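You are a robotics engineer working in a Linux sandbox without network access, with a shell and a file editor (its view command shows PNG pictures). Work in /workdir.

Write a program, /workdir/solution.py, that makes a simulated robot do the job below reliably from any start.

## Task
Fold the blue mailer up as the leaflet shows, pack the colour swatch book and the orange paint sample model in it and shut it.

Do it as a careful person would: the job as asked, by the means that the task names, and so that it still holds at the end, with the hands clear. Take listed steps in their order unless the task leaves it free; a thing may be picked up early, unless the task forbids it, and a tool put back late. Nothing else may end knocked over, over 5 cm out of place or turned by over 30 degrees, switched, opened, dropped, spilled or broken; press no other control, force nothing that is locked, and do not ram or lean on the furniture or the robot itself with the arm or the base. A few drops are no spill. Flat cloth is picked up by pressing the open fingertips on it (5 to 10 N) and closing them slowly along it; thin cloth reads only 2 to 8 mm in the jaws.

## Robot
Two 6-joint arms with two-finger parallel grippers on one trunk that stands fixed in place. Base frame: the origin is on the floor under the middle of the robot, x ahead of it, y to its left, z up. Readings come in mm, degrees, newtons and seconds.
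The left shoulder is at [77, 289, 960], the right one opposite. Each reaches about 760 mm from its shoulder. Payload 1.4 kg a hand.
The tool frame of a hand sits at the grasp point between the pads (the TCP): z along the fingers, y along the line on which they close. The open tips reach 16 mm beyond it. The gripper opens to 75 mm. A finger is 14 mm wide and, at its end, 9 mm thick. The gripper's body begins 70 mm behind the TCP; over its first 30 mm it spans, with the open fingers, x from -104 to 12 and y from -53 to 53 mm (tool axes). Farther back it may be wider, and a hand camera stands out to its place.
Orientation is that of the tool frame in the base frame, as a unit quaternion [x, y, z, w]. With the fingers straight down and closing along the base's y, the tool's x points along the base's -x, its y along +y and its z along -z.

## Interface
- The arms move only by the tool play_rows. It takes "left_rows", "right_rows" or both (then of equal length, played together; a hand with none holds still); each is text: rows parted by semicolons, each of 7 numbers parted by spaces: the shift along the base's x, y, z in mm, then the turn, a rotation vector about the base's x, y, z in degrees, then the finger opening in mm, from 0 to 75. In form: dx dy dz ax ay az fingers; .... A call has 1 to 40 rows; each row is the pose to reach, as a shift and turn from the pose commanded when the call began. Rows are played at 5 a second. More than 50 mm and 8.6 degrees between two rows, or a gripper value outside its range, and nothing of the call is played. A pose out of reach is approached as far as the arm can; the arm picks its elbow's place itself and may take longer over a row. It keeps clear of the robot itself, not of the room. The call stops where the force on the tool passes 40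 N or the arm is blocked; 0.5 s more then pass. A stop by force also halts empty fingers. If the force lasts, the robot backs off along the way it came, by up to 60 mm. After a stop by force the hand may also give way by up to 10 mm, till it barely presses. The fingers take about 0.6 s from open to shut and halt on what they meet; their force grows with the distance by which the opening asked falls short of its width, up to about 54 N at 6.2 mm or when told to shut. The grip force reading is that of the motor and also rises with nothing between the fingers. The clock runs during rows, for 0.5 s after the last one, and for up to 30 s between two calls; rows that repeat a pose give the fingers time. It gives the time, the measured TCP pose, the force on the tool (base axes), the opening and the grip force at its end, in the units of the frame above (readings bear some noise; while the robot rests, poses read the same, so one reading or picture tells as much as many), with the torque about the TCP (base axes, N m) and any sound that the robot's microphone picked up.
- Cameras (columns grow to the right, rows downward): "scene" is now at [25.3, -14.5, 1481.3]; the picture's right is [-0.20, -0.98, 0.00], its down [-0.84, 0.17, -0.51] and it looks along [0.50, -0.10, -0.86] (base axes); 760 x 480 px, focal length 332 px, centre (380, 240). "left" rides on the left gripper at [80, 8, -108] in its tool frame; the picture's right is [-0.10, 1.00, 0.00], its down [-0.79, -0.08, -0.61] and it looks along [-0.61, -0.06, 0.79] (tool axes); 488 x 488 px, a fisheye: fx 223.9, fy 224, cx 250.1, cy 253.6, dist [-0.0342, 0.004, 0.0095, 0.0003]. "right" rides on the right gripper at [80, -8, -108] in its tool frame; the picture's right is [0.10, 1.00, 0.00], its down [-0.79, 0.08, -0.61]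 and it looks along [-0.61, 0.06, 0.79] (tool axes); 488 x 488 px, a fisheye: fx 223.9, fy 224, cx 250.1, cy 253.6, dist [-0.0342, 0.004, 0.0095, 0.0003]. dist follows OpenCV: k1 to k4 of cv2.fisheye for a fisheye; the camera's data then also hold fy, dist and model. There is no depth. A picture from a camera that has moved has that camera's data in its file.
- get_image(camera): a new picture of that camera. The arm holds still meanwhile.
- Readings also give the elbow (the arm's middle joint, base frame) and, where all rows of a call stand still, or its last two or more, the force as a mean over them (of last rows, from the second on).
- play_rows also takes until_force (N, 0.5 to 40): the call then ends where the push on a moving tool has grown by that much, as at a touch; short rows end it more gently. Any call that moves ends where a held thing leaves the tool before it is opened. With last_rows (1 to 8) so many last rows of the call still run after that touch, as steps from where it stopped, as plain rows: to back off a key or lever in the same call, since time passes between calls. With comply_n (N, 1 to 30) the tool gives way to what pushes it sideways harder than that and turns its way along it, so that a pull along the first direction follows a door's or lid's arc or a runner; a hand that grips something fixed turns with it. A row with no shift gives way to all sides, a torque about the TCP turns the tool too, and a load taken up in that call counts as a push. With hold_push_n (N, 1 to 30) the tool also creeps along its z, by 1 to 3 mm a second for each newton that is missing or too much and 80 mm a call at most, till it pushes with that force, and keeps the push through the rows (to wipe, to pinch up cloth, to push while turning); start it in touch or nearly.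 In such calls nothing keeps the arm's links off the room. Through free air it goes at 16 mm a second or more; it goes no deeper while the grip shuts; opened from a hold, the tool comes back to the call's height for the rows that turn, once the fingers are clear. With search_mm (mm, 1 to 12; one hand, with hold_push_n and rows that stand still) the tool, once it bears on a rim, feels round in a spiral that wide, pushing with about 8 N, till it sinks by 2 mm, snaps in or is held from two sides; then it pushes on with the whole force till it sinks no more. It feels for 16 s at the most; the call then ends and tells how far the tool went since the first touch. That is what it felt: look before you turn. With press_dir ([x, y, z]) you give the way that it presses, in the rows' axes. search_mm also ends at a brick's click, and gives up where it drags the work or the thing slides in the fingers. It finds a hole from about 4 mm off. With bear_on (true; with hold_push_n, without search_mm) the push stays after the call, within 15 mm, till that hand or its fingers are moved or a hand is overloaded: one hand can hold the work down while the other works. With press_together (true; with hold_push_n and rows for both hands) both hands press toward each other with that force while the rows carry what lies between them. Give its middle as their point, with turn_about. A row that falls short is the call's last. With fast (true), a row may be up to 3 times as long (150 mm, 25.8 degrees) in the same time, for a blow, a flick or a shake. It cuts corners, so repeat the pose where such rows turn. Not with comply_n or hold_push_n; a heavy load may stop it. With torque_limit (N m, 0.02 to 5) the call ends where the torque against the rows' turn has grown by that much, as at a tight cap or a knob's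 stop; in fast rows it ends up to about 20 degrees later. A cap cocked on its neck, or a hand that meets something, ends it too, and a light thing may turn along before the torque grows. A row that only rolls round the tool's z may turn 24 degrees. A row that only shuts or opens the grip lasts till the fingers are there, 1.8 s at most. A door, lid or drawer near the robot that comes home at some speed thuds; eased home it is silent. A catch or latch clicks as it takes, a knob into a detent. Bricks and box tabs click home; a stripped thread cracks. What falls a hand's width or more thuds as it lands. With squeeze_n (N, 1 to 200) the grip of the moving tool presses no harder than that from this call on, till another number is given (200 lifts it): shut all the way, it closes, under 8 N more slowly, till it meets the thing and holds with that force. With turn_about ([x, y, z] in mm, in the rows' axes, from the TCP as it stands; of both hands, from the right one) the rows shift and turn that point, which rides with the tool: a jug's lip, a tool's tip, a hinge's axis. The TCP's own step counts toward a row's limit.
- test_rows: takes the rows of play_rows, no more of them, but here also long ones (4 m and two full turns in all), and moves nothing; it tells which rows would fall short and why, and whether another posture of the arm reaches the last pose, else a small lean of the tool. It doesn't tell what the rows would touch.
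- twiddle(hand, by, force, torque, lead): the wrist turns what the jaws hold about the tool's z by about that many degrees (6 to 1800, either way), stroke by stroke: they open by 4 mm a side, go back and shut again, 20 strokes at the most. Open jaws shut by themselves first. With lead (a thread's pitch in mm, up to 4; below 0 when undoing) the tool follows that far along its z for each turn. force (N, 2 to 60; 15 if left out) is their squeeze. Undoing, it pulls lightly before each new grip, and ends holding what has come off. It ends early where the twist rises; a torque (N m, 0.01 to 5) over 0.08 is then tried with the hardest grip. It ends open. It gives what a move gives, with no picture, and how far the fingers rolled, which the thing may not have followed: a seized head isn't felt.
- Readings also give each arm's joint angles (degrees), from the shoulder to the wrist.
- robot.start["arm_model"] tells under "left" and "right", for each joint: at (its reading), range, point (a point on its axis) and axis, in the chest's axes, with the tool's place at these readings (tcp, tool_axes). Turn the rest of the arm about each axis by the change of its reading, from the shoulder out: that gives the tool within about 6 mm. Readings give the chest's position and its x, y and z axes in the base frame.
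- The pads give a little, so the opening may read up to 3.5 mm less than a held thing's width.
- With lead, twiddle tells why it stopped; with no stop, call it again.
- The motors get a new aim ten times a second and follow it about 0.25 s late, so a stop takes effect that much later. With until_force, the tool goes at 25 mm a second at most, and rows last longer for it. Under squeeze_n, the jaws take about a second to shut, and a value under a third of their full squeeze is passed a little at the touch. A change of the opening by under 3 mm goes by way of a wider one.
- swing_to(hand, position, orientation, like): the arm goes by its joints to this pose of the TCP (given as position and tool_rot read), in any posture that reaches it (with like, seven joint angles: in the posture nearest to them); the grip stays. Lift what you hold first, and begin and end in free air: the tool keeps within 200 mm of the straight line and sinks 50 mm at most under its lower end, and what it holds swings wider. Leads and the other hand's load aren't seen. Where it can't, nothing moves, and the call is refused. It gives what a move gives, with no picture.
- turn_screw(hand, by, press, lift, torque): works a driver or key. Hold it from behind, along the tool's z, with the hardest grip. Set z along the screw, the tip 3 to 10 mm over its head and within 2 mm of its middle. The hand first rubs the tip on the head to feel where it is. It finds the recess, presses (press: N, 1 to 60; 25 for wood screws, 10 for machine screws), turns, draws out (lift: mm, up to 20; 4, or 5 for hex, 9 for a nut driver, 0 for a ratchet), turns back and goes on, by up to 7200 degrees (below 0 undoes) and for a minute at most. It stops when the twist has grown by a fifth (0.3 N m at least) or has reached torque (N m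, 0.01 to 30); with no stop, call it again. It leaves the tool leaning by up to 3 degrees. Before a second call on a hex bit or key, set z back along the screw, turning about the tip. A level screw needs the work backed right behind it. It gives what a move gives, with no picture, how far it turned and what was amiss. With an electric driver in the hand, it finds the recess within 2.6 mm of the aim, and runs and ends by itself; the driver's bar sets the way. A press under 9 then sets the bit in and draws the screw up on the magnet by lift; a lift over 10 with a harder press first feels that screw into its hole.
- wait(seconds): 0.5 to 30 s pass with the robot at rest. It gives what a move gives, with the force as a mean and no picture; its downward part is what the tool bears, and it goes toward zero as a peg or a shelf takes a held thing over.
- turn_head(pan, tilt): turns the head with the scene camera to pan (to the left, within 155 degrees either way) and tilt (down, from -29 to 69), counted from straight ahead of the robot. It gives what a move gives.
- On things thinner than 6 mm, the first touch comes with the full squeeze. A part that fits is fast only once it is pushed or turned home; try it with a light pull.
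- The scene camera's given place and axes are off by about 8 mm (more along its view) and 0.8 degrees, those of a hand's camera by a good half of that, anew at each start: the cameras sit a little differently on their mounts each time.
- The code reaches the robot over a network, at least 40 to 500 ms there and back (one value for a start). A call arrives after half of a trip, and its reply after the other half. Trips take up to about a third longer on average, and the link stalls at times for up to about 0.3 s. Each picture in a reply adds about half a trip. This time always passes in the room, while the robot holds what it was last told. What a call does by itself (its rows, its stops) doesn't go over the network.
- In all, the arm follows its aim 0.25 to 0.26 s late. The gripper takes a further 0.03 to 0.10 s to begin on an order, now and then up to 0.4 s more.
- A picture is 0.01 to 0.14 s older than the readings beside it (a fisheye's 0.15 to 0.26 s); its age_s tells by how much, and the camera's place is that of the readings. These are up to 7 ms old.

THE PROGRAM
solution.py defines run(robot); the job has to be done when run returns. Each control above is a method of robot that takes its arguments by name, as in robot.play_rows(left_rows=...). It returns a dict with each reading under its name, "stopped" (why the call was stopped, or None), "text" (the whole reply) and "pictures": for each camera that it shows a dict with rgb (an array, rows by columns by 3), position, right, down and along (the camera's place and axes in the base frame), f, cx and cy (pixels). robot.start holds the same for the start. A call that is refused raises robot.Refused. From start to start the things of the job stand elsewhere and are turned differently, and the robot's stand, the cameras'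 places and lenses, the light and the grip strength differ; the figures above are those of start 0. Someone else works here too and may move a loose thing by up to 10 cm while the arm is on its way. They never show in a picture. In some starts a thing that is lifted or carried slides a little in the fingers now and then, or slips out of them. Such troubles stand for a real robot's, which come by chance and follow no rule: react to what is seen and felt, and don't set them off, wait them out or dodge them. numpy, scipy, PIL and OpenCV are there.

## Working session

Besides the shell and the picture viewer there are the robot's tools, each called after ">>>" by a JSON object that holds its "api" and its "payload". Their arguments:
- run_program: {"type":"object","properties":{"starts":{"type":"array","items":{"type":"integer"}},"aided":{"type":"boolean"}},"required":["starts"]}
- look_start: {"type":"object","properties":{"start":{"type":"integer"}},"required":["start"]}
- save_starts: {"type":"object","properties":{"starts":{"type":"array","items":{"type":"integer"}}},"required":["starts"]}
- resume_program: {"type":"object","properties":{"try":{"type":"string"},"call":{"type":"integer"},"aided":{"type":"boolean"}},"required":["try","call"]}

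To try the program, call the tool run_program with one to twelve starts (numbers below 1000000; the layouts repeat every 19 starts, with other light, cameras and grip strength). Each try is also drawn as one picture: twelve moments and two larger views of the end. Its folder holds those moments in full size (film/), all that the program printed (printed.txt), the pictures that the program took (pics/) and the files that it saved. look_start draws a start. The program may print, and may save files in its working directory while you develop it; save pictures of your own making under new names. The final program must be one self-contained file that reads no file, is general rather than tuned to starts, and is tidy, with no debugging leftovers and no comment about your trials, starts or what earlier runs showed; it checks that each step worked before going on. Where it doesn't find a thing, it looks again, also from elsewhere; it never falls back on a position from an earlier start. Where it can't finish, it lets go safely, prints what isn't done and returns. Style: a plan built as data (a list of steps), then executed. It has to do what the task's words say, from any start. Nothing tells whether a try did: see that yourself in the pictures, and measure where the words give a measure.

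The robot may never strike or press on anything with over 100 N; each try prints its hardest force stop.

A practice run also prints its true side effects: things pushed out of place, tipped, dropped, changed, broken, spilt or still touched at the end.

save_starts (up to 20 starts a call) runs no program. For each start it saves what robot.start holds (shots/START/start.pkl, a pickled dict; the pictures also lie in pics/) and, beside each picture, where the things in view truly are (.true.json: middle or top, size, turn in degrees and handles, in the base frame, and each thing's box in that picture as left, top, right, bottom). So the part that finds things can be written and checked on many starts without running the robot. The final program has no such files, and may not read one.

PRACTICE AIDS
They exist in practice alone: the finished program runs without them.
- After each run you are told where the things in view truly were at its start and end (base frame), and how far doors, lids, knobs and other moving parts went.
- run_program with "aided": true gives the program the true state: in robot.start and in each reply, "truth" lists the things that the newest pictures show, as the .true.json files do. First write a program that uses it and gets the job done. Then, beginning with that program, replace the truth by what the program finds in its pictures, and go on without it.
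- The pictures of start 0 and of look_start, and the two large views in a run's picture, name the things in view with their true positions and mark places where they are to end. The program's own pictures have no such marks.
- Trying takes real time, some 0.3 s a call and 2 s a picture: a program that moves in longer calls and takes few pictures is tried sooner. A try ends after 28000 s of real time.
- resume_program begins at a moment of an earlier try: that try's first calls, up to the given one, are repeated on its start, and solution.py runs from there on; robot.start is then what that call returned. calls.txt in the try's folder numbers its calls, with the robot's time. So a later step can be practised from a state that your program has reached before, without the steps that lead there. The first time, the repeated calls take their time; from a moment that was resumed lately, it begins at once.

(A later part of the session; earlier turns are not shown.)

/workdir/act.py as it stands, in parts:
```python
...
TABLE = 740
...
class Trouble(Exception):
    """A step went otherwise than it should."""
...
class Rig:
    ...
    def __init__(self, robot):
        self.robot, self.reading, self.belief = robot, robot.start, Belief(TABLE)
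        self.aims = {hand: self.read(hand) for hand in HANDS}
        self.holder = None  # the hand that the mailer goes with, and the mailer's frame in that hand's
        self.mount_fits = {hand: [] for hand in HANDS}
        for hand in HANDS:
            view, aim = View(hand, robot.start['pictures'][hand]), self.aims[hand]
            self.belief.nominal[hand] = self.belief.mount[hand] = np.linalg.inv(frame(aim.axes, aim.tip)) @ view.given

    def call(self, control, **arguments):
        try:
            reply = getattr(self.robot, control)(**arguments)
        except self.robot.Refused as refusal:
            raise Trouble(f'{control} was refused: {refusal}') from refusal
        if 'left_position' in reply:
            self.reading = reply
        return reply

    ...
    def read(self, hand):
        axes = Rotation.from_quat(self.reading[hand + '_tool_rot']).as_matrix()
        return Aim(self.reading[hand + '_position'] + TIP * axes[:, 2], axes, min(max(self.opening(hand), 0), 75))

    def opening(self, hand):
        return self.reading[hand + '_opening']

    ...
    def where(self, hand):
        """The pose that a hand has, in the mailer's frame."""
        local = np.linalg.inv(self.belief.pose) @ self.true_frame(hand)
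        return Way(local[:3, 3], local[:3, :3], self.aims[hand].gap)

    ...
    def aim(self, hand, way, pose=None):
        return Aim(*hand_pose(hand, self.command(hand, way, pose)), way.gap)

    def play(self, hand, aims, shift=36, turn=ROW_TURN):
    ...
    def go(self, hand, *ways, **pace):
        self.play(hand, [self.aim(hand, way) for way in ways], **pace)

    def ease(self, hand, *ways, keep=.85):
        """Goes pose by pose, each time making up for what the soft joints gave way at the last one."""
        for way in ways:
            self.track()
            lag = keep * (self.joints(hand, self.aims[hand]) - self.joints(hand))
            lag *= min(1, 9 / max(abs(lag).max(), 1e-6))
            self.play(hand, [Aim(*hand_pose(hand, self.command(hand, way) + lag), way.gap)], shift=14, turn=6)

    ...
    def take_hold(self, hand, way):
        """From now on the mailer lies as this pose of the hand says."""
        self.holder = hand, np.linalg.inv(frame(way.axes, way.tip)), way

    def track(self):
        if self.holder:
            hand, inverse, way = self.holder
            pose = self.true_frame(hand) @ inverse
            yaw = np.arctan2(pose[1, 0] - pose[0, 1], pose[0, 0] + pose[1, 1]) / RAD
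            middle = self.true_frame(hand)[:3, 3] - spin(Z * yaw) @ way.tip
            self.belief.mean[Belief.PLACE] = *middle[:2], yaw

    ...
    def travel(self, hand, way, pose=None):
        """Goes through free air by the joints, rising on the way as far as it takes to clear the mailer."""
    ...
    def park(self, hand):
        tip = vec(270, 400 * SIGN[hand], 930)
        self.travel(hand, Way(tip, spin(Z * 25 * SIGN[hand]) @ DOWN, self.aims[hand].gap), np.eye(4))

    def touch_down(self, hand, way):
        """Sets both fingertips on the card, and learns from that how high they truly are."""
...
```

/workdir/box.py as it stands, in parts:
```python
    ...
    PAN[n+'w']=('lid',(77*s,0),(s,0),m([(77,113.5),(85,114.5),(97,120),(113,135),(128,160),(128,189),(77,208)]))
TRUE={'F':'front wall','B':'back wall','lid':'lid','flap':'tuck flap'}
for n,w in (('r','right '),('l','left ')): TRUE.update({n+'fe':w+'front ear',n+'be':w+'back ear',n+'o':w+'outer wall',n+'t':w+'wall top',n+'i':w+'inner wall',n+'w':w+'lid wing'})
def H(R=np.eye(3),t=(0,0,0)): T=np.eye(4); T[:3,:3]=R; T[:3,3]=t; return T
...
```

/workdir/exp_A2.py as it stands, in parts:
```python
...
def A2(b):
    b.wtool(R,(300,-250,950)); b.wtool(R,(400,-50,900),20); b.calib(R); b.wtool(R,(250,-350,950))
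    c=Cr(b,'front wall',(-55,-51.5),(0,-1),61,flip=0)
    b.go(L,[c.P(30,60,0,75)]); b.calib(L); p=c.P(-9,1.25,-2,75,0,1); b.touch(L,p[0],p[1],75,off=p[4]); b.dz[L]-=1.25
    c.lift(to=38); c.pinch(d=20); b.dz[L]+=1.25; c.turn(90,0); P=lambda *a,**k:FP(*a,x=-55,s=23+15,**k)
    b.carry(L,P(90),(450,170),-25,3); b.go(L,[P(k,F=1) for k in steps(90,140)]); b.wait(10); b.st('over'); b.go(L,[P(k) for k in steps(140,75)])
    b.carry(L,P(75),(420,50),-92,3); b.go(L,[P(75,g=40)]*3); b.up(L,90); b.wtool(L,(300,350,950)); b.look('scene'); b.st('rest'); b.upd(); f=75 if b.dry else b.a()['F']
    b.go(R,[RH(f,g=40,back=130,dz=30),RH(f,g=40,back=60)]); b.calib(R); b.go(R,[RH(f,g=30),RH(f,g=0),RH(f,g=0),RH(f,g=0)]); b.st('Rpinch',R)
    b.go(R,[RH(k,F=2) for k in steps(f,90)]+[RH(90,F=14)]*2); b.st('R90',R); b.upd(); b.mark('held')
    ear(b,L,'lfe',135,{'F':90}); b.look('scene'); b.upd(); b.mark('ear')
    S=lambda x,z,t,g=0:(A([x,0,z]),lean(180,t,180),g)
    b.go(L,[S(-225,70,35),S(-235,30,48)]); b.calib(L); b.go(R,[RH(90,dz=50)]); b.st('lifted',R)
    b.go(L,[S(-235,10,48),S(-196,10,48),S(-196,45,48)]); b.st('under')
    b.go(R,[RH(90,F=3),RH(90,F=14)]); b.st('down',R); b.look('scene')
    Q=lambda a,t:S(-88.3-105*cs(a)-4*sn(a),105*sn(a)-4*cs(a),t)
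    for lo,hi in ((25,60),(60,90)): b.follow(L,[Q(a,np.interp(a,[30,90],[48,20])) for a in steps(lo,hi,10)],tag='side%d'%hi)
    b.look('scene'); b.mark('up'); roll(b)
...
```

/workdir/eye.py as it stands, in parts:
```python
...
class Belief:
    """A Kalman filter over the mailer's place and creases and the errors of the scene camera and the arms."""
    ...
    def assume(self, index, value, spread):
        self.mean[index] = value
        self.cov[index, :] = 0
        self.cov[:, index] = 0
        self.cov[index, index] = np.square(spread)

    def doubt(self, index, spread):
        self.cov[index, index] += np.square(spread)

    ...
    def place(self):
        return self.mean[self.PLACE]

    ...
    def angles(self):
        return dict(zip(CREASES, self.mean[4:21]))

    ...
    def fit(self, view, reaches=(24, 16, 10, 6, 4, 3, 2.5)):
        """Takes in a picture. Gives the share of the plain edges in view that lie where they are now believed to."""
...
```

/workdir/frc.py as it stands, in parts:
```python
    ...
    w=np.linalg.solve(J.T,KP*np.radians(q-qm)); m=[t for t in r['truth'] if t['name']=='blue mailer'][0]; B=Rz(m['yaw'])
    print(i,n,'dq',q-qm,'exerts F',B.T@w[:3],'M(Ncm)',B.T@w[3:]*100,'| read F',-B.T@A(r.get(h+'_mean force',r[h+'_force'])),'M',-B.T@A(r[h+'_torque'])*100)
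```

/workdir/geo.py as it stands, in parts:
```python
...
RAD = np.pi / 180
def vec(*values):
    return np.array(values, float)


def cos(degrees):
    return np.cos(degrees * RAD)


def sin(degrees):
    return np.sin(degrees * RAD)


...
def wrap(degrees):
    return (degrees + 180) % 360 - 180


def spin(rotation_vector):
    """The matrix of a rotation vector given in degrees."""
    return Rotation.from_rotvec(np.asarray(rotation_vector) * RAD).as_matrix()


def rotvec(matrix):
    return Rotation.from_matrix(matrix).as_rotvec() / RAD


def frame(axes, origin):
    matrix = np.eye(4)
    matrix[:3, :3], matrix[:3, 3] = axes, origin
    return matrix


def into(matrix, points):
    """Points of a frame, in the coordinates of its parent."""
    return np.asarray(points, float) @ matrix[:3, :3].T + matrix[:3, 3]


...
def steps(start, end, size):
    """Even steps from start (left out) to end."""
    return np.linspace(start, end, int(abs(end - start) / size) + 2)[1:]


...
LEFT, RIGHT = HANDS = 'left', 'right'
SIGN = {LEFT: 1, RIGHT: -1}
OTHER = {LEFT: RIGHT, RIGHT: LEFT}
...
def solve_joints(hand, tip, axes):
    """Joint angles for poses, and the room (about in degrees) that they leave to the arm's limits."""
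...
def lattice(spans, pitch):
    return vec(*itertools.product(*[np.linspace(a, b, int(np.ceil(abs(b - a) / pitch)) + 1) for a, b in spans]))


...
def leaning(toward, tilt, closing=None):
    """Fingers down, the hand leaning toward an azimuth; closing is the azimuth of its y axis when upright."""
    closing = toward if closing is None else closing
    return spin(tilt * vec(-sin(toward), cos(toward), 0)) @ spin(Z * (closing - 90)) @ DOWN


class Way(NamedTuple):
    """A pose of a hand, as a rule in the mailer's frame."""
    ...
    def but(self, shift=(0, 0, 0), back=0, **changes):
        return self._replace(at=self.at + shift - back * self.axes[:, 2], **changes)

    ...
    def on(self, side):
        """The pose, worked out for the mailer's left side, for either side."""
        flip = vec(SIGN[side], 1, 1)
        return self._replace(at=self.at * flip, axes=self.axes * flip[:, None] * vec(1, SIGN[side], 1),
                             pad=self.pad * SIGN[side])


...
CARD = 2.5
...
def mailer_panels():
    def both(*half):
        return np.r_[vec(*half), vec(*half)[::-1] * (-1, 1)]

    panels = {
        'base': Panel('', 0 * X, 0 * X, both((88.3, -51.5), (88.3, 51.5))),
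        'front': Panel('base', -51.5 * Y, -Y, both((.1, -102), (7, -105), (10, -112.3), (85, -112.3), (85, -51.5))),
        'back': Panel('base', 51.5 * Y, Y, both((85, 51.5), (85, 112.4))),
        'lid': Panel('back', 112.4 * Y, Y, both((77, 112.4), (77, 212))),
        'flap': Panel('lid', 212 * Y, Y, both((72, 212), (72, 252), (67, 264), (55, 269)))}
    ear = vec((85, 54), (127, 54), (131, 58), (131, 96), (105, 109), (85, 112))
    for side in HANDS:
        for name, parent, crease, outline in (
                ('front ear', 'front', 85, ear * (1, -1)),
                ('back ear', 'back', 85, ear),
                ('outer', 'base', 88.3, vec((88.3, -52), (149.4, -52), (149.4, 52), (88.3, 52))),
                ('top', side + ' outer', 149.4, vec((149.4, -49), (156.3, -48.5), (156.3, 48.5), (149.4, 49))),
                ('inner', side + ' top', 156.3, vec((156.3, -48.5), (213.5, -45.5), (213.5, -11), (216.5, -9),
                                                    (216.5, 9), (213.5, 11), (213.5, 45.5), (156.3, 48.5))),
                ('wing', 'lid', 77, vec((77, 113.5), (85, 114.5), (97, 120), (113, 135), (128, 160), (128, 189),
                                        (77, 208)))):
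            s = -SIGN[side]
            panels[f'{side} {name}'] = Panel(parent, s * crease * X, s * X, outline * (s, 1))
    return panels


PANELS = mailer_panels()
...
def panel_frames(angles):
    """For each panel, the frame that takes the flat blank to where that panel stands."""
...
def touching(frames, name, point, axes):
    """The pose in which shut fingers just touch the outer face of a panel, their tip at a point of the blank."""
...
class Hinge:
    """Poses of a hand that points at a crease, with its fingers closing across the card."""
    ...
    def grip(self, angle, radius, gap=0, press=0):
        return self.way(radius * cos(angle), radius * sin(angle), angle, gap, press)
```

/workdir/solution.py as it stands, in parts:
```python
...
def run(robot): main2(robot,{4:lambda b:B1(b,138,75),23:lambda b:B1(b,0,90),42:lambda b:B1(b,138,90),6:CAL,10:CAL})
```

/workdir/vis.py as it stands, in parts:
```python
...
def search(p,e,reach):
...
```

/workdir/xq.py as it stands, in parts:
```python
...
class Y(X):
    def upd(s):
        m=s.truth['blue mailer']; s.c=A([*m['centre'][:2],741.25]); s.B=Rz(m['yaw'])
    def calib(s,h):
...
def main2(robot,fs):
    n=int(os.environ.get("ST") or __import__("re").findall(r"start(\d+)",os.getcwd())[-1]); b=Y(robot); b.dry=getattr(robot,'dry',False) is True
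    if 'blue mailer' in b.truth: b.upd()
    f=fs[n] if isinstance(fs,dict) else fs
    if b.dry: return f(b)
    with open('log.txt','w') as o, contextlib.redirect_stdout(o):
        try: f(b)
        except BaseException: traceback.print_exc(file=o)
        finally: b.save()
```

```bash
cd /workdir && cat > job.py <<'E'
from act import *

# ---------------------------------------------------------------- hand poses of the folds
# Poses at one side of the mailer are worked out for its left side; Way.on mirrors them.

SCOOP = 47        # a finger at this angle slides in under a raised edge
SHALLOW, DEEP = 18, 36  # how far the fingers reach over a panel
HOLD = 13         # the force with which the holding hand keeps the mailer on the table
WALL_FOLD, BACK_FOLD, EAR_FOLD = 142, 132, 130  # creases spring back, so they are bent well beyond square
WALL_REST = 70


def straddle(hinge, inside, lean, gap, press=0):
    """One fingertip on the card inside a crease, the other one beyond the panel's edge."""
    return hinge.way(-inside, CARD / 2 + hinge.corner, 90 + lean, gap, press, pad=1)


def handle_ways(hinge):
    return [straddle(hinge, 9, -2, 75), straddle(hinge, 9, -2, 75).but(55 * Z), straddle(hinge, 5, 38, 56),
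            hinge.way(hinge.width + 12, 4, SCOOP, 40, pad=-1), hinge.way(hinge.width, 60, SCOOP, 40, pad=-1),
            hinge.grip(SCOOP, hinge.width - SHALLOW)]


def front_hinges(hand, slants=(0, 15, 30)):
    """Ways to hold the front wall, at the end on the hand's own side and leaning to that side."""
    return [Hinge('front', -55 * SIGN[hand], -slant * SIGN[hand], flip) for slant in slants for flip in (1, -1)]


def presser(hinge, press=0):
    return hinge.way(-62, CARD / 2 + hinge.corner, 72, 0, press).but(-hinge.origin[0] * X)


def under_lid(angle, out=None):
    """A finger that raises the back wall by the lid, from the side."""
    axes, frames = leaning(195, 48), panel_frames({'back': angle})
    if out is not None:
        return Way(vec(-out, 162, 3.5), axes)
    if angle < 40:
        return Way(into(frames['lid'], vec(np.interp(angle, [0, 40], [-108, -72]), 163, 3.5 - .34 * angle)), axes)
    return touching(frames, 'lid', (-70, 163), axes)


def behind_ear(end, wall, angle):
    axes = leaning(190 if end == 'front' else np.interp(angle, [30, 130], [182, 215]), 48)
    name = f'left {end} ear'
    way = touching(panel_frames({end: wall, name: angle}), name, (-123, -73.5 if end == 'front' else 69), axes)
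    return way.but(max(7 - way.at[2], 0) * Z)


def at_side(x, z, tilt, gap=0, forward=1, pad=0):
    return Way(vec(x, -10, z), spin(24 * forward * X) @ leaning(180, tilt), gap, 0, pad)


def under_side(angle):
    """A finger that raises the side's three panels as one."""
    return at_side(-88.3 - 105 * cos(angle) - 4 * sin(angle), 105 * sin(angle) - 4 * cos(angle),
                   np.interp(angle, [30, 90], [48, 20]), forward=np.interp(angle, [30, 80], [0, 1]))


def rolling(angle):
    """One finger rolls the inner wall over, while the other one stays outside the outer wall."""
    x, z = -85 + 42 * sin(angle) - 2 * cos(angle), 61 + 42 * cos(angle) + 2 * sin(angle)
    return at_side(x, z, np.interp(angle, [0, 90], [20, 0]), 0 if angle < 40 else x + 91, pad=-1)


def side_ways(side):
    ways = [behind_ear(end, wall, angle) for end, wall in (('front', 88), ('back', WALL_REST)) for angle in (-15, 60, 130)]
    ways += [at_side(-235, 10, 48, forward=0), under_side(60), under_side(90), rolling(45), rolling(90), rolling(178)]
    return [way.on(side) for way in ways]


def hold_ways(hinge):
    return [hinge.grip(angle, 25) for angle in (60, 90)] + [hinge.grip(WALL_REST, 25).but(back=70)]


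def place_frame(place, height=TABLE + CARD / 2):
    return frame(spin(Z * place[2]), vec(*place[:2], height))


def reach_room(hand, places, ways):
    """For each place of the mailer, the least room that the poses leave to the arm's limits."""
    turns = Rotation.from_euler('z', places[:, 2:], degrees=True).as_matrix()[:, None]
    tips = (turns @ vec(*[way.tip for way in ways])[..., None])[..., 0]
    tips += np.c_[places[:, :2], np.full(len(places), TABLE)][:, None]
    return solve_joints(hand, tips, turns @ vec(*[way.axes for way in ways]))[1].min(1)


def best_option(hand, places, options, ways_of):
    rooms = np.array([reach_room(hand, places, ways_of(option)) for option in options])
    return rooms.max(0), rooms.argmax(0)


class Job(Rig):
    def __init__(self, robot):
        super().__init__(robot)
        self.hinge = self.radius = self.angle = None

    def look(self, camera):
        self.track()
        return self.belief.fit(self.view(camera))

    def note(self, tag, hand=None):
        pass

    def expect(self, name, angle, spread):
        self.belief.assume(Belief.CREASE[name], angle, spread)

    def pick(self, hand, options, ways_of):
        room, index = best_option(hand, self.belief.place[None], options, ways_of)
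        return options[index[0]]

    # ------------------------------------------------------------ holding the mailer by a panel

    def lift_edge(self, hand, hinge):
        """Breaks the crease of a flat panel, so that its edge stays a little off the table."""
        width, gap = hinge.width, min(75, hinge.width + 14)
        self.travel(hand, straddle(hinge, 9, -2, gap).but(55 * Z))
        self.look(hand)
        misses = self.touch_down(hand, straddle(hinge, 9, -2, gap))
        self.note('touch %s' % np.round(misses, 1), hand)
        self.go(hand, straddle(hinge, 9, -2, gap, 4), *[straddle(hinge, 9, -2.5, gap, 20)] * 2, shift=10)
        course = [(7.5, -2.5, 9), (5.5, -2.5, 5), (5.5, -2.5, 4)] + [(5.5, 5.4 * k - 2, 4 - 1.8 * k) for k in range(1, 6)]
        self.go(hand, *[straddle(hinge, inside, lean, width + spare, 20) for inside, lean, spare in course + [(5.5, 38, -5)] * 2])
        self.note('lift', hand)
        self.go(hand, straddle(hinge, 5.5, 38, width - 5, 8), straddle(hinge, 6, 23, gap, 4), straddle(hinge, 6, 13, gap),
                straddle(hinge, 6, 0, 75).but(30 * Z), turn=5)
        self.expect(hinge.name, 14, 6)
        self.belief.doubt(Belief.PLACE, vec(4, 4, 2))

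    def scoop(self, hand, hinge):
        """Pinches a panel whose edge is a little off the table."""
        self.travel(hand, hinge.way(hinge.width + 14, 30, SCOOP, 40, pad=-1))
        self.look(hand)
        rest = self.belief.angles[hinge.name]
        if rest < 7:
            raise Trouble(f'the {hinge.name} panel lies flat')
        over = min(24, (hinge.width * sin(rest) - 2 - hinge.corner) / sin(SCOOP) + hinge.corner)

        def lower_finger(angle, gap=None):
            gap = over * np.tan(max(SCOOP - angle, 0) * RAD) + CARD if gap is None else gap
            return hinge.way(hinge.width * cos(angle) - over * cos(SCOOP), hinge.width * sin(angle) - over * sin(SCOOP) - 1,
                             SCOOP, gap, pad=-1)

        start = lower_finger(rest, 40)
        self.ease(hand, start.but(24 * hinge.out + 6 * Z), start.but(22 * hinge.out), start.but(12 * hinge.out), start)
        self.note('scoop %.0f' % over, hand)
        self.go(hand, lower_finger(rest, lower_finger(rest).gap + 8), *map(lower_finger, np.linspace(rest, SCOOP, 5)),
                *[lower_finger(SCOOP, 0)] * 3, shift=15)
        self.grasped(hand, hinge, SCOOP, hinge.width - over)

    def pinch(self, hand, hinge):
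        """Pinches a panel that stands up."""
        radius = hinge.width - DEEP
        self.travel(hand, hinge.grip(self.belief.angles[hinge.name], radius, 40).but(back=62))
        self.look(hand)
        angle = max(self.belief.angles[hinge.name], SCOOP)
        self.go(hand, hinge.grip(angle, radius, 36).but(back=45), hinge.grip(angle, radius, 30),
                *[hinge.grip(angle, radius)] * 3)
        self.grasped(hand, hinge, angle, radius)

    def grasped(self, hand, hinge, angle, radius):
        self.note('pinch', hand)
        if self.opening(hand) < .8:
            raise Trouble(f'the {hand} hand missed the {hinge.name} panel')
        self.hinge, self.radius, self.angle = hinge, radius, angle
        self.take_hold(hand, hinge.grip(angle, radius))

    def bend(self, angle, press=0, rise=0):
        """Turns the held panel about its crease."""
        hand, hinge = self.holder[0], self.hinge
        way = hinge.grip(angle, self.radius).but(rise * Z)
        self.go(hand, *[hinge.grip(a, self.radius, 0, min(press, 2)) for a in steps(self.angle, angle, 6)],
                *[way.but(press=press)] * 2)
        self.angle = angle
        self.expect(hinge.name, angle, 3)
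        self.take_hold(hand, way)

    def carry(self, place, height=4):
        hand, way, start = self.holder[0], self.hinge.grip(self.angle, self.radius), self.belief.place
        route = vec(*(place[:2] - start[:2]), wrap(place[2] - start[2]))
        poses = [place_frame(start + share * route, self.belief.mean[Belief.HEIGHT])
                 for share in np.linspace(0, 1, int(max(np.hypot(*route[:2]) / 18, abs(route[2]) / 5)) + 2)]
        self.play(hand, [self.aim(hand, way.but(height * Z), pose) for pose in poses] + [self.aim(hand, way, poses[-1])] * 2)
        self.track()
        self.belief.doubt(Belief.PLACE, vec(4, 4, 2))

    def let_go(self, angle):
        hand, hinge, radius = self.holder[0], self.hinge, self.radius
        self.bend(angle)
        self.track()
        self.holder = None
        self.go(hand, *[hinge.grip(angle, radius, gap) for gap in (8, 22, 30, 30)],
                hinge.grip(angle, radius, 30).but(back=hinge.width - radius + 22))
        self.expect(hinge.name, angle, 8)
        self.belief.doubt(Belief.PLACE, vec(3, 3, 1.5))

    # ------------------------------------------------------------ the folds

    def fold_back(self, hand, hinge):
        """Raises the back wall with the other hand, while this one keeps the base down."""
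        side = OTHER[hand]
        self.travel(side, under_lid(0, 165).but(40 * Z).on(side))
        self.look(side)
        self.bend(72, rise=115)
        self.note('raised', hand)
        self.ease(side, under_lid(0, 160).but(8 * Z).on(side), under_lid(0, 140).on(side), under_lid(0, 108).on(side))
        self.bend(WALL_REST)
        self.note('on finger', side)
        self.let_go(WALL_REST)
        self.go(hand, presser(hinge).but(back=85), presser(hinge).but(back=15))
        self.go(hand, presser(hinge, 4), presser(hinge, HOLD), presser(hinge, HOLD), shift=12)
        self.note('press', hand)
        for angle in (45, 88):
            self.ease(side, *[under_lid(a).on(side) for a in steps(angle - 43, angle, 9)])
            self.note('back %d' % angle, side)
        self.go(side, *[under_lid(a).on(side) for a in steps(88, 52, 9)])
        self.go(hand, presser(hinge, 3), presser(hinge).but(back=85))
        self.expect('back', 55, 8)
        self.pinch(hand, hinge)
        self.bend(62, HOLD)
        for start, angle in ((52, 95), (95, BACK_FOLD)):
            self.ease(side, *[under_lid(a).on(side) for a in steps(start, angle, 9)])
            self.note('back %d' % angle, side)
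        self.wait(10)
        self.look('scene')
        self.note('back held', side)
        self.ease(side, *[under_lid(BACK_FOLD - less).on(side) for less in (10, 22)], keep=.6)
        self.go(side, *[under_lid(a).on(side) for a in steps(BACK_FOLD - 22, 50, 10)], under_lid(50).but(-85 * X).on(side))
        self.expect('back', WALL_REST, 8)
        self.bend(WALL_REST)
        self.note('back rest', side)

    def fold_ear(self, side, end):
        def pose(angle, out=0, up=0):
            return behind_ear(end, self.belief.angles[end], angle).but(vec(-out, 0, up)).on(side)

        self.travel(side, pose(-15, 45, 20))
        self.look(side)
        self.go(side, pose(-15, 25), pose(-15))
        for start, angle in ((-5, 60), (60, EAR_FOLD)):
            self.ease(side, *map(pose, steps(start, angle, 15)))
            self.note(f'{end} ear {angle}', side)
        self.wait(8)
        self.ease(side, pose(EAR_FOLD - 25), pose(EAR_FOLD - 55), keep=.5)
        self.go(side, *map(pose, steps(EAR_FOLD - 55, 45, 15)), pose(45, 25, 10), pose(45, 50, 30))
        self.expect(f'{side} {end} ear', 78, 10)
        self.note('ear rest', side)

    def fold_side(self, side):
        def beside(x, z):
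            return at_side(x, z, 48, forward=0).on(side)

        self.travel(side, beside(-240, 35))
        self.look(side)
        self.bend(64, rise=48)
        self.go(side, beside(-235, 10), beside(-196, 10), beside(-196, 45))
        self.note('under', side)
        self.bend(88, HOLD)
        for start, angle in ((25, 60), (60, 90)):
            self.ease(side, *[under_side(a).on(side) for a in steps(start, angle, 11)])
            self.note(f'side {angle}', side)
        for start, angle in ((0, 90), (90, 135), (135, 160), (160, 178)):
            self.ease(side, *[rolling(a).on(side) for a in steps(start, angle, 13)])
            self.note(f'roll {angle}', side)
        self.go(side, *[at_side(-85, 19, 0, gap).on(side) for gap in (8, 0, 0, 0)])
        self.note('squeeze', side)
        self.go(side, *[at_side(-85, z, 0, 30).on(side) for z in (19, 19, 19, 90)])
        for name, angle in (('outer', 90), ('top', 80), ('inner', 100)):
            self.expect(f'{side} {name}', angle, 4)
        self.note('let go', side)
E
cat > dev.py <<'E'
"""development hooks: truth, logging, dry runs"""
import os, re, sys, pickle, contextlib, traceback, json
from job import *
np.set_printoptions(precision=1, suppress=True, linewidth=200)
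TRUE = {'front': 'front wall', 'back': 'back wall', 'lid': 'lid', 'flap': 'tuck flap'}
SHORT = {'front': 'F', 'back': 'B', 'lid': 'lid', 'flap': 'fl'}
for s in HANDS:
    for a, b, c in (('front ear', 'front ear', 'fe'), ('back ear', 'back ear', 'be'), ('outer', 'outer wall', 'o'), ('top', 'wall top', 't'), ('inner', 'inner wall', 'i'), ('wing', 'lid wing', 'w')):
        TRUE[f'{s} {a}'] = f'{s} {b}'; SHORT[f'{s} {a}'] = s[0] + c
def ints(v): return ' '.join('%.0f' % x for x in v)
class Hooks:
    oracle = True
    def __init__(s, robot):
        s.dry = getattr(robot, 'dry', False) is True; s.truth = {}; s.log = []; s.n = 0; s.looks = []
        s.heed(robot.start); super().__init__(robot)
        if s.oracle and s.truth: s.tell()
    def heed(s, r):
        for t in r.get('truth') or []: s.truth[t['name'].replace('blue mailer ', '')] = t
    def call(s, control, **k):
        r = super().call(control, **k); s.n += 1; s.heed(r)
        s.log.append((control, k, {a: b for a, b in r.items() if a != 'pictures'}))
        for l in r.get('text', '').split('\n'):
            if re.search('click|sound|heard|thud|crack', l): print(s.n, 'SOUND', l[:100])
        if r.get('stopped'): print(s.n, 'STOP', r['stopped'][:75])
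        return r
    def true_state(s):
        m = s.truth['blue mailer']; return vec(*m['centre'][:2], m['yaw']), {k: s.truth[v]['now'] for k, v in TRUE.items() if v in s.truth}
    def tell(s):
        p, a = s.true_state(); b = s.belief; b.assume(Belief.PLACE, p, vec(.4, .4, .35)); b.assume(Belief.HEIGHT, 741.25, .1)
        for k, v in a.items(): b.assume(Belief.CREASE[k], v, .6)
    def look(s, camera):
        s.track()
        if s.dry: s.n += 1; s.robot.r['t'] += 2; return 1
        v = s.view(camera); b = s.belief
        s.looks.append(dict(n=s.n, cam=camera, pic=s.last_pic, mean=b.mean.copy(), cov=b.cov.copy(), mount=dict(b.mount), nominal=b.nominal, truth=dict(s.truth), reading={k: x for k, x in s.reading.items() if k not in ('pictures', 'truth', 'text')}))
        s.tell(); old = s.where(camera).at if camera in HANDS else 0; sh = b.fit(v)
        if sh < .8 or camera in HANDS and abs(s.where(camera).at - old).max() > 3: print(s.n, 'look', camera, '%.2f' % sh, (s.where(camera).at - old) if camera in HANDS else '')
        return sh
    def view(s, camera):
        get = s.robot.get_image
        class R:
            def __getattr__(_, n): return getattr(real, n)
            def get_image(_, **k): r = get(**k); s.last_pic = r['pictures'][camera]; return r
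        real = s.robot; s.robot = R()
        try: return super().view(camera)
        finally: s.robot = real
    said = {}
    def note(s, tag, hand=None):
        if s.dry: return
        out = f'{s.n} {tag}'
        if hand:
            f = s.belief.pose[:3, :3].T @ s.reading.get(hand + '_mean force', s.reading[hand + '_force'])
            out += f' {hand[0]}[{ints(s.where(hand).at)}] F[{ints(f)}] op{s.opening(hand):.0f}'
        if 'blue mailer' in s.truth:
            p, a = s.true_state(); d = s.belief.pose[:2, :2].T @ (p[:2] - s.belief.place[:2]); m = s.truth['blue mailer']
            out += f' err[{ints(d)} y{wrap(p[2] - s.belief.place[2]):.0f}]' + (f' z{m["centre"][2] - 741:.0f} t{m["tilt"]}' if m['tilt'] or m['centre'][2] > 743 else '')
            ch = {k: v for k, v in a.items() if abs(v - s.said.get(k, 0)) > 2.5 or tag.isupper() and abs(v) > 2.5}; s.said = {**s.said, **ch}
            out += ' | ' + ' '.join(f'{SHORT[k]}={v:.0f}' for k, v in ch.items())
        print(out)
    def save(s):
        pickle.dump(s.log, open('log.pkl', 'wb')); pickle.dump(s.looks, open('looks.pkl', 'wb'))
def start_number(): return int(os.environ.get('ST') or re.findall(r'start(\d+)', os.getcwd())[-1])
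def main(robot, cls, fs):
    j = type('Dev', (Hooks, cls), {})(robot); f = fs[start_number()] if isinstance(fs, dict) else fs
    if j.dry: return f(j)
    with open('log.txt', 'w', buffering=1) as o, contextlib.redirect_stdout(o):
        try: f(j)
        except BaseException as e:
            print('FAILED', repr(e)[:200], [f'{t.name}:{t.lineno}' for t in traceback.extract_tb(e.__traceback__)[1:]])
            try: j.note('END'); j.view('scene')
            except BaseException: pass
        finally: print('t', j.reading['t']); j.save()
E
cat > dry.py <<'E'
"""offline kinematic dry run: python3 dry.py START..."""
import sys,os,pickle,json,traceback
from geo import *
import solution
class Fake:
    dry=True
    class Refused(Exception): pass
    def __init__(s,st):
        S=pickle.load(open(f'shots/{st%19}/start.pkl','rb')); T={}
        for c in ['scene','left','right']:
            for t in json.load(open(f'shots/{st%19}/pics/000_{c}.true.json'))['things']: T[t['name']]=t
        s.start=dict(S,truth=list(T.values())); s.r=dict(S); s.n=0; s.bad={}
    def set(s,h,p,R,g):
        q,m=solve_joints(h,p+16*R[:,2],R); w=[t.name+':%d'%t.lineno for t in traceback.extract_stack() if t.filename.endswith(('job.py','solution.py'))][-1]
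        if m<3 and m<s.bad.get(w,[9])[0]: s.bad[w]=(round(float(m)),h,np.round(q))
        s.r[h+'_position']=list(p); s.r[h+'_tool_rot']=Rotation.from_matrix(R).as_quat(); s.r[h+'_opening']=max(g,2)
    def play_rows(s,**k):
        s.n+=1
        for h in HANDS:
            if h+'_rows' in k:
                p,R=np.array(s.r[h+'_position']),Rotation.from_quat(s.r[h+'_tool_rot']).as_matrix(); rows=[np.array(r.split(),float) for r in k[h+'_rows'].split(';')]; last=np.zeros(7)
                for v in rows:
                    assert np.linalg.norm(v[:3]-last[:3])<=50 and np.linalg.norm(rotvec(spin(v[3:6])@spin(last[3:6]).T))<=8.6,(v,last); last=v
                    s.set(h,p+v[:3],spin(v[3:6])@R,v[6])
        s.r['t']+=len(rows)*.2+.8; return dict(s.r)
    def wait(s,seconds): s.r['t']+=seconds; return dict(s.r)
    def __getattr__(s,n): return lambda **k:dict(s.r)
for st in sys.argv[1:]:
    os.environ['ST']=st; f=Fake(int(st))
    try: solution.run(f)
    except Exception as e: print('FAILED',repr(e),[f'{t.name}:{t.lineno}' for t in traceback.extract_tb(e.__traceback__)[2:]])
    for k,v in list(f.bad.items())[:8]: print('  ',k,*v)
    print(st,'dry',f.n,'calls',round(f.r['t']),'s')
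E
cat > plan1.py <<'E'
from dev import *
import time
LAY={0:((473,72,-33),(483,-290),(714,-79),238),1:((414,288,150),(344,-154),(650,-18),212),2:((333,200,-67),(428,-204),(657,-66),209),3:((411,312,-73),(467,-37),(689,52),234),4:((452,178,-66),(565,-257),(734,-140),292),5:((428,197,-106),(488,-260),(702,-92),234),6:((481,114,-77),(439,-228),(740,8),330),7:((377,293,-120),(530,-124),(724,-44),228),8:((421,258,-178),(321,-143),(689,-2),202),9:((462,254,-53),(515,-42),(730,40),234),10:((439,159,-115),(492,-192),(702,-120),244),11:((512,85,43),(438,-191),(756,-76),273),12:((490,245,-73),(508,-141),(766,65),340),13:((310,294,-123),(444,-134),(666,17),190),14:((427,276,-70),(468,-93),(724,100),292),15:((366,271,-47),(305,0),(586,8),177),16:((379,108,-80),(571,-200),(695,-162),292),17:((429,126,138),(391,-288),(650,-120),190),18:((461,132,-63),(504,-222),(740,-56),324)}
P=vec(*itertools.product(range(260,560,15),range(-100,400,15),range(-170,0,10)))
def pts(ang,names=PANELS):
    T=panel_frames(ang); return np.concatenate([into(T[n],np.c_[PANELS[n].outline,0*PANELS[n].outline[:,0]]) for n in names])
def W(p): return (Rotation.from_euler('z',P[:,2:],degrees=True).as_matrix()[:,None,:2,:2]@p[None,:,:2,None])[...,0]+P[:,None,:2]
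def free(k,ang,flat):
    _,tr,lf,ed=LAY[k]; a=W(pts(ang)); b=W(pts(ang,['base'])); c=W(np.r_[pts(ang,flat),lattice([(-88,88),(-52,52),(0,0)],30)])
    return (a[...,0].max(1)<lf[0]-15)&(a[...,0].min(1)>165)&(b[...,0].min(1)>ed+10)&(abs(c-tr).max(2).min(1)>100)
if __name__=='__main__':
    t=time.time(); H=front_hinges(LEFT,(-30,-15,0,15,30))
    over=best_option(LEFT,P,H,lambda h:[h.grip(a,43) for a in (47,90,120,WALL_FOLD)])
    H2={h:front_hinges(h) for h in HANDS}
    back={h:np.minimum(best_option(h,P,H2[h],lambda h:hold_ways(h)+[h.grip(72,25).but(115*Z),presser(h)])[0],reach_room(OTHER[h],P,[w.on(OTHER[h]) for w in [under_lid(0,165),under_lid(0,108)]+[under_lid(a) for a in (20,45,90,132)]])) for h in HANDS}
    side={h:np.minimum(best_option(OTHER[h],P,H2[OTHER[h]][2:],hold_ways)[0],reach_room(h,P,side_ways(h))) for h in HANDS}
    print(time.time()-t)
    def b(r,ok): r=np.where(ok,r,-99); i=r.argmax(); return '%3.0f(%s)'%(r[i],ints(P[i]))
    for k in LAY:
        f1=free(k,{'front':70},[n for n in PANELS if 'front' not in n]); f2=free(k,{'front':70},['base']); f3=free(k,{'front':70,'back':65},['base'])
        print(k,'over',b(over[0],f1),'backL',b(back[LEFT],f1),b(back[LEFT],f2),'backR',b(back[RIGHT],f1),'sideR',b(side[RIGHT],f3),'sideL',b(side[LEFT],f3))
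E
python3 plan1.py
```

```text
4.455143451690674
0 over  37(440 395 -170) backL  30(410 140 -100)  30(410 140 -100) backR  29(425 35 -70) sideR  28(500 -10 -110) sideL  28(500 -40 -70)
1 over  36(410 395 -170) backL  10(350 170 -100)  10(410 50 -140) backR  14(410 50 -40) sideR  26(470 35 -100) sideL  26(470 50 -80)
2 over  36(410 395 -170) backL  15(365 125 -100)  15(365 50 -100) backR  14(410 50 -40) sideR  26(470 5 -100) sideL  26(470 5 -80)
3 over  37(440 395 -170) backL  18(410 275 -120)  25(395 170 -100) backR   1(350 275 -60) sideR  19(425 155 -90) sideL  18(455 170 -80)
4 over  37(500 155 -10) backL  35(455 50 -120)  35(455 35 -120) backR  35(440 65 -70) sideR  28(500 -10 -110) sideL  28(500 -40 -70)
5 over  37(440 395 -170) backL  30(410 140 -100)  30(410 140 -100) backR  28(410 65 -80) sideR  28(500 -10 -110) sideL  28(500 -40 -70)
6 over  37(500 155 -10) backL  35(440 95 -110)  35(455 35 -120) backR  34(440 95 -70) sideR  28(500 -10 -110) sideL  28(500 -25 -70)
7 over  37(440 395 -170) backL  30(410 140 -100)  30(410 140 -100) backR  18(395 185 -70) sideR  26(470 80 -100) sideL  25(470 80 -80)
8 over  37(440 395 -170) backL  25(395 185 -100)  25(395 125 -100) backR  22(440 35 -40) sideR  28(500 -10 -110) sideL  28(500 -40 -70)
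9 over  37(440 395 -170) backL  28(425 245 -110)  35(440 170 -110) backR   1(350 275 -60) sideR  19(425 155 -90) sideL  20(455 155 -80)
10 over  37(440 395 -170) backL  30(410 140 -100)  30(410 140 -100) backR  24(410 125 -70) sideR  28(500 20 -110) sideL  27(500 20 -70)
11 over  38(515 170 -10) backL  35(440 140 -110)  40(455 35 -110) backR  28(425 140 -70) sideR  28(500 20 -110) sideL  27(500 20 -70)
12 over  38(515 170 -10) backL  33(440 185 -110)  39(455 65 -110) backR  12(440 170 -60) sideR  26(470 65 -100) sideL  26(470 65 -80)
13 over  36(425 395 -170) backL  15(365 185 -100)  15(365 65 -100) backR  12(425 110 -40) sideR  26(470 65 -100) sideL  26(470 65 -80)
14 over  37(440 395 -170) backL  29(425 230 -110)  30(410 140 -100) backR  11(395 215 -60) sideR  21(425 110 -90) sideL  22(470 110 -80)
15 over -13(290 320 -110) backL  -5(290 320 -110)  -5(290 215 -110) backR -16(290 320 -70) sideR   9(395 200 -90) sideL   4(395 200 -90)
16 over  37(440 395 -170) backL  25(395 125 -100)  25(395 125 -100) backR  22(395 110 -80) sideR  28(500 5 -110) sideL  28(500 5 -70)
17 over  36(410 395 -170) backL  10(410 50 -140)  14(410 -40 -140) backR  14(410 50 -40) sideR  26(470 -70 -100) sideL  26(470 -85 -80)
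18 over  37(500 155 -10) backL  35(440 95 -110)  35(455 35 -120) backR  34(440 95 -70) sideR  28(500 -10 -110) sideL  28(500 -10 -70)
```

```bash
cd /workdir && cat > solution.py <<'E'
import sys; sys.path.insert(0,'/workdir')
from dev import *
def press_top(j,side):
    T=lambda z,F=0:Way(vec(-85,-4,z),spin(22*X)@leaning(180,0,j.pick(side,[90,-90],lambda c:[Way(vec(-85,-4,64),spin(22*X)@leaning(180,0,c)).on(side)])),0,F).on(side)
    j.travel(side,T(100)); j.look(side); j.ease(side,T(80),T(72),T(70))
    for F in (4,10,18): j.go(side,*[T(65,F)]*3); j.note('press%d'%F,side)
    j.go(side,T(100)); j.note('off',side)
def home(j,side):
    Pb=lambda a:touching(panel_frames({'back':a}),'back',(-65,100),leaning(180,50)).on(side)
    out=Way(vec(-170,100,50),leaning(180,50)).on(side)
    j.travel(side,out); j.go(side,Pb(50)); j.ease(side,*[Pb(a) for a in (60,70,80,88,94)]); j.note('B home',side); j.go(side,Pb(60),out); j.note('B free',side)
def prefix(j):
    j.look('scene'); j.travel(RIGHT,Way(vec(150,-60,130),leaning(-50,25,60),75)); j.look(RIGHT); j.park(RIGHT)
    h=j.pick(LEFT,front_hinges(LEFT,(0,)),handle_ways)
    j.lift_edge(LEFT,h); j.scoop(LEFT,h); j.bend(85); j.carry(vec(455,170,-25)); j.bend(WALL_FOLD,1); j.wait(10); j.note('over',LEFT); j.bend(75)
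    j.carry(vec(435,80,-100)); j.let_go(WALL_REST); j.park(LEFT); j.look('scene'); j.note('FRONT')
    h=j.pick(LEFT,front_hinges(LEFT,(30,)),lambda h:hold_ways(h)+[presser(h)])
    j.pinch(LEFT,h); j.fold_back(LEFT,h); j.carry(vec(455,60,-95)); j.look('scene'); j.note('BACK')
    for side in (RIGHT,LEFT):
        if side==LEFT:
            j.let_go(88); j.park(LEFT); j.park(RIGHT); j.look('scene'); j.note('ONE')
            j.pinch(RIGHT,j.pick(RIGHT,front_hinges(RIGHT,(30,)),hold_ways)); j.carry(vec(455,60,-85))
        j.bend(88,HOLD); j.fold_ear(side,'front'); j.fold_ear(side,'back'); j.look('scene'); j.fold_side(side); j.look('scene'); press_top(j,side)
        if side==LEFT: home(j,side)
    j.let_go(92); j.park(RIGHT); j.park(LEFT); j.look('scene'); j.wait(10); j.note('TWO')
def run(robot): main(robot,Job,prefix)
E
time python3 dry.py 4
```

```text
FAILED Trouble("a pose is out of the right arm's reach") ['main:65', 'prefix:13', 'travel:155', 'command:93']
4 dry 0 calls 2 s
real	0m2.136s
user	0m2.217s
sys	0m0.148s
```

```bash
cd /workdir && sed -i "s/j.travel(RIGHT,Way(vec(150,-60,130),leaning(-50,25,60),75));/j.travel(RIGHT,Way(vec(420,-20,860),leaning(218,15,128),75),np.eye(4));/" solution.py && time python3 dry.py 4
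```

```text
4 dry 216 calls 457 s
real	0m6.656s
user	0m6.687s
sys	0m0.200s
```

>>> {"api": "run_program", "payload": {"starts": [4,23], "aided": true}}

```text
start 4: the program ran to its end; ended at 29 s after 13 calls; force stops 0; side effects: none; picture: runs/023_start4/film.png
truly, at the start (base frame, mm): blue mailer middle [452.0, 178.0, 741.0], turned -66.0 degrees; colour swatch book middle [567.0, -295.0, 752.0], turned -179.0 degrees; blue mailer inside top [456.0, 180.0, 743.0], turned -66.0 degrees; orange paint sample model middle [562.0, -219.0, 753.0], turned -174.0 degrees; blue mailer front wall middle [377.0, 145.0, 741.0], turned to 0.0 degrees (shut 90.0, open 0.0); blue mailer left front ear middle [335.0, 243.0, 741.0], turned to -0.0 degrees (shut 90.0, open 0.0); blue mailer right front ear middle [422.0, 47.0, 741.0], turned to -0.0 degrees (shut 90.0, open 0.0); blue mailer left outer wall middle [404.0, 287.0, 741.0], turned to -0.0 degrees (shut 90.0, open 0.0); blue mailer left wall top middle [390.0, 318.0, 741.0], turned to -0.0 degrees (shut 90.0, open 0.0); blue mailer right outer wall middle [501.0, 69.0, 741.0], turned to -0.0 degrees (shut 90.0, open 0.0); blue mailer back wall middle [527.0, 211.0, 741.0], turned to -0.0 degrees (shut 90.0, open 0.0); blue mailer left inner wall middle [376.0, 348.0, 741.0], turned to -0.0 degrees (shut 90.0, open 0.0); blue mailer left back ear middle [482.0, 309.0, 741.0], turned to 0.0 degrees (shut 90.0, open 0.0); blue mailer right wall top middle [514.0, 38.0, 741.0], turned to -0.0 degrees (shut 90.0, open 0.0); blue mailer right back ear middle [569.0, 113.0, 741.0], turned to 0.0 degrees (shut 90.0, open 0.0); blue mailer right inner wall middle [528.0, 8.0, 741.0], turned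 to -0.0 degrees (shut 90.0, open 0.0)
truly, at the end (base frame, mm): blue mailer middle [452.0, 178.0, 742.0], turned -66.0 degrees; colour swatch book middle [567.0, -295.0, 752.0], turned -179.0 degrees; blue mailer inside top [456.0, 180.0, 743.0], turned -66.0 degrees; orange paint sample model middle [562.0, -219.0, 753.0], turned -174.0 degrees; blue mailer left front ear middle [335.0, 244.0, 742.0], turned to 0.0 degrees (shut 90.0, open 0.0); blue mailer front wall middle [378.0, 145.0, 742.0], turned to 0.0 degrees (shut 90.0, open 0.0); blue mailer left outer wall middle [404.0, 287.0, 742.0], turned to 0.0 degrees (shut 90.0, open 0.0); blue mailer left wall top middle [390.0, 318.0, 742.0], turned to -0.0 degrees (shut 90.0, open 0.0); blue mailer right front ear middle [423.0, 48.0, 742.0], turned to 0.0 degrees (shut 90.0, open 0.0); blue mailer left inner wall middle [377.0, 348.0, 742.0], turned to -0.0 degrees (shut 90.0, open 0.0); blue mailer left back ear middle [482.0, 309.0, 742.0], turned to 0.0 degrees (shut 90.0, open 0.0); blue mailer back wall middle [528.0, 212.0, 742.0], turned to -0.0 degrees (shut 90.0, open 0.0); blue mailer right outer wall middle [501.0, 70.0, 742.0], turned to 0.0 degrees (shut 90.0, open 0.0); blue mailer right wall top middle [515.0, 39.0, 742.0], turned to -0.0 degrees (shut 90.0, open 0.0); blue mailer right back ear middle [570.0, 113.0, 742.0], turned to 0.0 degrees (shut 90.0, open 0.0); blue mailer right inner wall middle [528.0, 9.0, 742.0], turned to -0.0 degrees (shut 90.0, open 0.0)
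truly, parts that move: blue mailer front wall turns from 90 (shut) to 0 (open) degrees: 0 at the start, 0 to 0 on the way, 0 at the end; blue mailer left front ear turns from 90 (shut) to 0 (open) degrees: -0 at the start, -0 to -0 on the way, 0 at the end; blue mailer right front ear turns from 90 (shut) to 0 (open) degrees: -0 at the start, -0 to -0 on the way, 0 at the end; blue mailer left outer wall turns from 90 (shut) to 0 (open) degrees: -0 at the start, -0 to -0 on the way, 0 at the end; blue mailer left wall top turns from 90 (shut) to 0 (open) degrees: -0 at the start, -0 to -0 on the way, -0 at the end; blue mailer right outer wall turns from 90 (shut) to 0 (open) degrees: -0 at the start, -0 to -0 on the way, 0 at the end; blue mailer back wall turns from 90 (shut) to 0 (open) degrees: -0 at the start, -0 to -0 on the way, -0 at the end; blue mailer left inner wall turns from 90 (shut) to 0 (open) degrees: -0 at the start, -0 to -0 on the way, -0 at the end

start 23: the program ran to its end; ended at 31 s after 13 calls; force stops 0; side effects: none; picture: runs/023_start23/film.png
truly, at the start (base frame, mm): blue mailer middle [452.0, 178.0, 741.0], turned -66.0 degrees; colour swatch book middle [567.0, -295.0, 752.0], turned -179.0 degrees; blue mailer inside top [456.0, 180.0, 743.0], turned -66.0 degrees; orange paint sample model middle [562.0, -219.0, 753.0], turned -174.0 degrees; blue mailer left inner wall middle [376.0, 348.0, 741.0], turned to -0.0 degrees (shut 90.0, open 0.0); blue mailer left wall top middle [390.0, 318.0, 741.0], turned to -0.0 degrees (shut 90.0, open 0.0); blue mailer left outer wall middle [404.0, 287.0, 741.0], turned to -0.0 degrees (shut 90.0, open 0.0); blue mailer left back ear middle [482.0, 309.0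, 741.0], turned to 0.0 degrees (shut 90.0, open 0.0); blue mailer left front ear middle [335.0, 243.0, 741.0], turned to -0.0 degrees (shut 90.0, open 0.0); blue mailer left lid wing middle [560.0, 335.0, 741.0], turned to 0.0 degrees (shut 90.0, open 0.0); white sample tray middle [565.0, -259.0, 745.0], turned -177.0 degrees; blue mailer back wall middle [527.0, 211.0, 741.0], turned to -0.0 degrees (shut 90.0, open 0.0); blue mailer front wall middle [377.0, 145.0, 741.0], turned to 0.0 degrees (shut 90.0, open 0.0); blue mailer lid middle [600.0, 244.0, 741.0], turned to -0.0 degrees (shut 90.0, open 0.0)
truly, at the end (base frame, mm): blue mailer middle [451.0, 179.0, 742.0], turned -66.0 degrees; colour swatch book middle [567.0, -295.0, 752.0], turned -179.0 degrees; blue mailer inside top [455.0, 180.0, 743.0], turned -66.0 degrees; orange paint sample model middle [562.0, -219.0, 753.0], turned -174.0 degrees; blue mailer left front ear middle [334.0, 244.0, 742.0], turned to 0.0 degrees (shut 90.0, open 0.0); blue mailer front wall middle [377.0, 145.0, 742.0], turned to 0.2 degrees (shut 90.0, open 0.0); blue mailer left outer wall middle [403.0, 287.0, 742.0], turned to 0.1 degrees (shut 90.0, open 0.0); blue mailer left wall top middle [389.0, 318.0, 742.0], turned to -0.0 degrees (shut 90.0, open 0.0); blue mailer right front ear middle [422.0, 48.0, 742.0], turned to 0.0 degrees (shut 90.0, open 0.0); blue mailer left inner wall middle [376.0, 348.0, 742.0], turned to -0.0 degrees (shut 90.0, open 0.0); blue mailer left back ear middle [481.0, 310.0, 742.0], turned to 0.0 degrees (shut 90.0, open 0.0); blue mailer back wall middle [526.0, 212.0, 742.0], turned to -0.0 degrees (shut 90.0, open 0.0); blue mailer right outer wall middle [500.0, 70.0, 742.0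], turned to 0.0 degrees (shut 90.0, open 0.0); blue mailer right wall top middle [514.0, 39.0, 742.0], turned to -0.0 degrees (shut 90.0, open 0.0); blue mailer right back ear middle [569.0, 113.0, 742.0], turned to -0.0 degrees (shut 90.0, open 0.0); blue mailer right inner wall middle [527.0, 9.0, 742.0], turned to -0.0 degrees (shut 90.0, open 0.0)
truly, parts that move: blue mailer left inner wall turns from 90 (shut) to 0 (open) degrees: -0 at the start, -0 to -0 on the way, -0 at the end; blue mailer left wall top turns from 90 (shut) to 0 (open) degrees: -0 at the start, -0 to -0 on the way, -0 at the end; blue mailer left outer wall turns from 90 (shut) to 0 (open) degrees: -0 at the start, -0 to 0.1 on the way, 0.1 at the end; blue mailer left back ear turns from 90 (shut) to 0 (open) degrees: 0 at the start, 0 to 0 on the way, 0 at the end; blue mailer left front ear turns from 90 (shut) to 0 (open) degrees: -0 at the start, -0 to -0 on the way, 0 at the end; blue mailer left lid wing turns from 90 (shut) to 0 (open) degrees: 0 at the start, 0 to 0 on the way, 0 at the end; blue mailer back wall turns from 90 (shut) to 0 (open) degrees: -0 at the start, -0 to -0 on the way, -0 at the end; blue mailer front wall turns from 90 (shut) to 0 (open) degrees: 0 at the start, 0 to 0.2 on the way, 0.2 at the end
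```

```bash
cd /workdir && cat runs/023*/log.txt
```

```text
3 look right 0.98 [ 6.6 -2.1 -5.9]
7 touch [-2.2 -1.9] l[-54 -80 1] F[-0 -0 1] op75 err[-0 -0 y-0] | 
9 lift l[-55 -70 24] F[-2 -3 2] op56 err[-0 -1 y-0] | 
FAILED Trouble('the front panel lies flat') ['prefix:15', 'scoop:136']
12 END err[-0 -0 y-0] | 
t 29.8
3 look right 0.97 [ 6.9 -1.7 -4.7]
7 touch [-1.9 -1.8] l[-54 -79 1] F[-0 0 2] op75 err[-0 -0 y-0] | 
9 lift l[-55 -69 25] F[-0 -1 2] op56 err[-0 -0 y-0] | 
FAILED Trouble('the front panel lies flat') ['prefix:15', 'scoop:136']
12 END err[-0 -0 y-0] | 
t 28.2
```

```bash
cd /workdir && sed -i 's|JOINT_STIFFNESS = .*|JOINT_STIFFNESS = vec(80, 80, 80, 10, 10, 10) * 1000 * RAD ** 2  # N mm per square degree|' geo.py && python3 dry.py 4
```

```text
4 dry 216 calls 467 s
```

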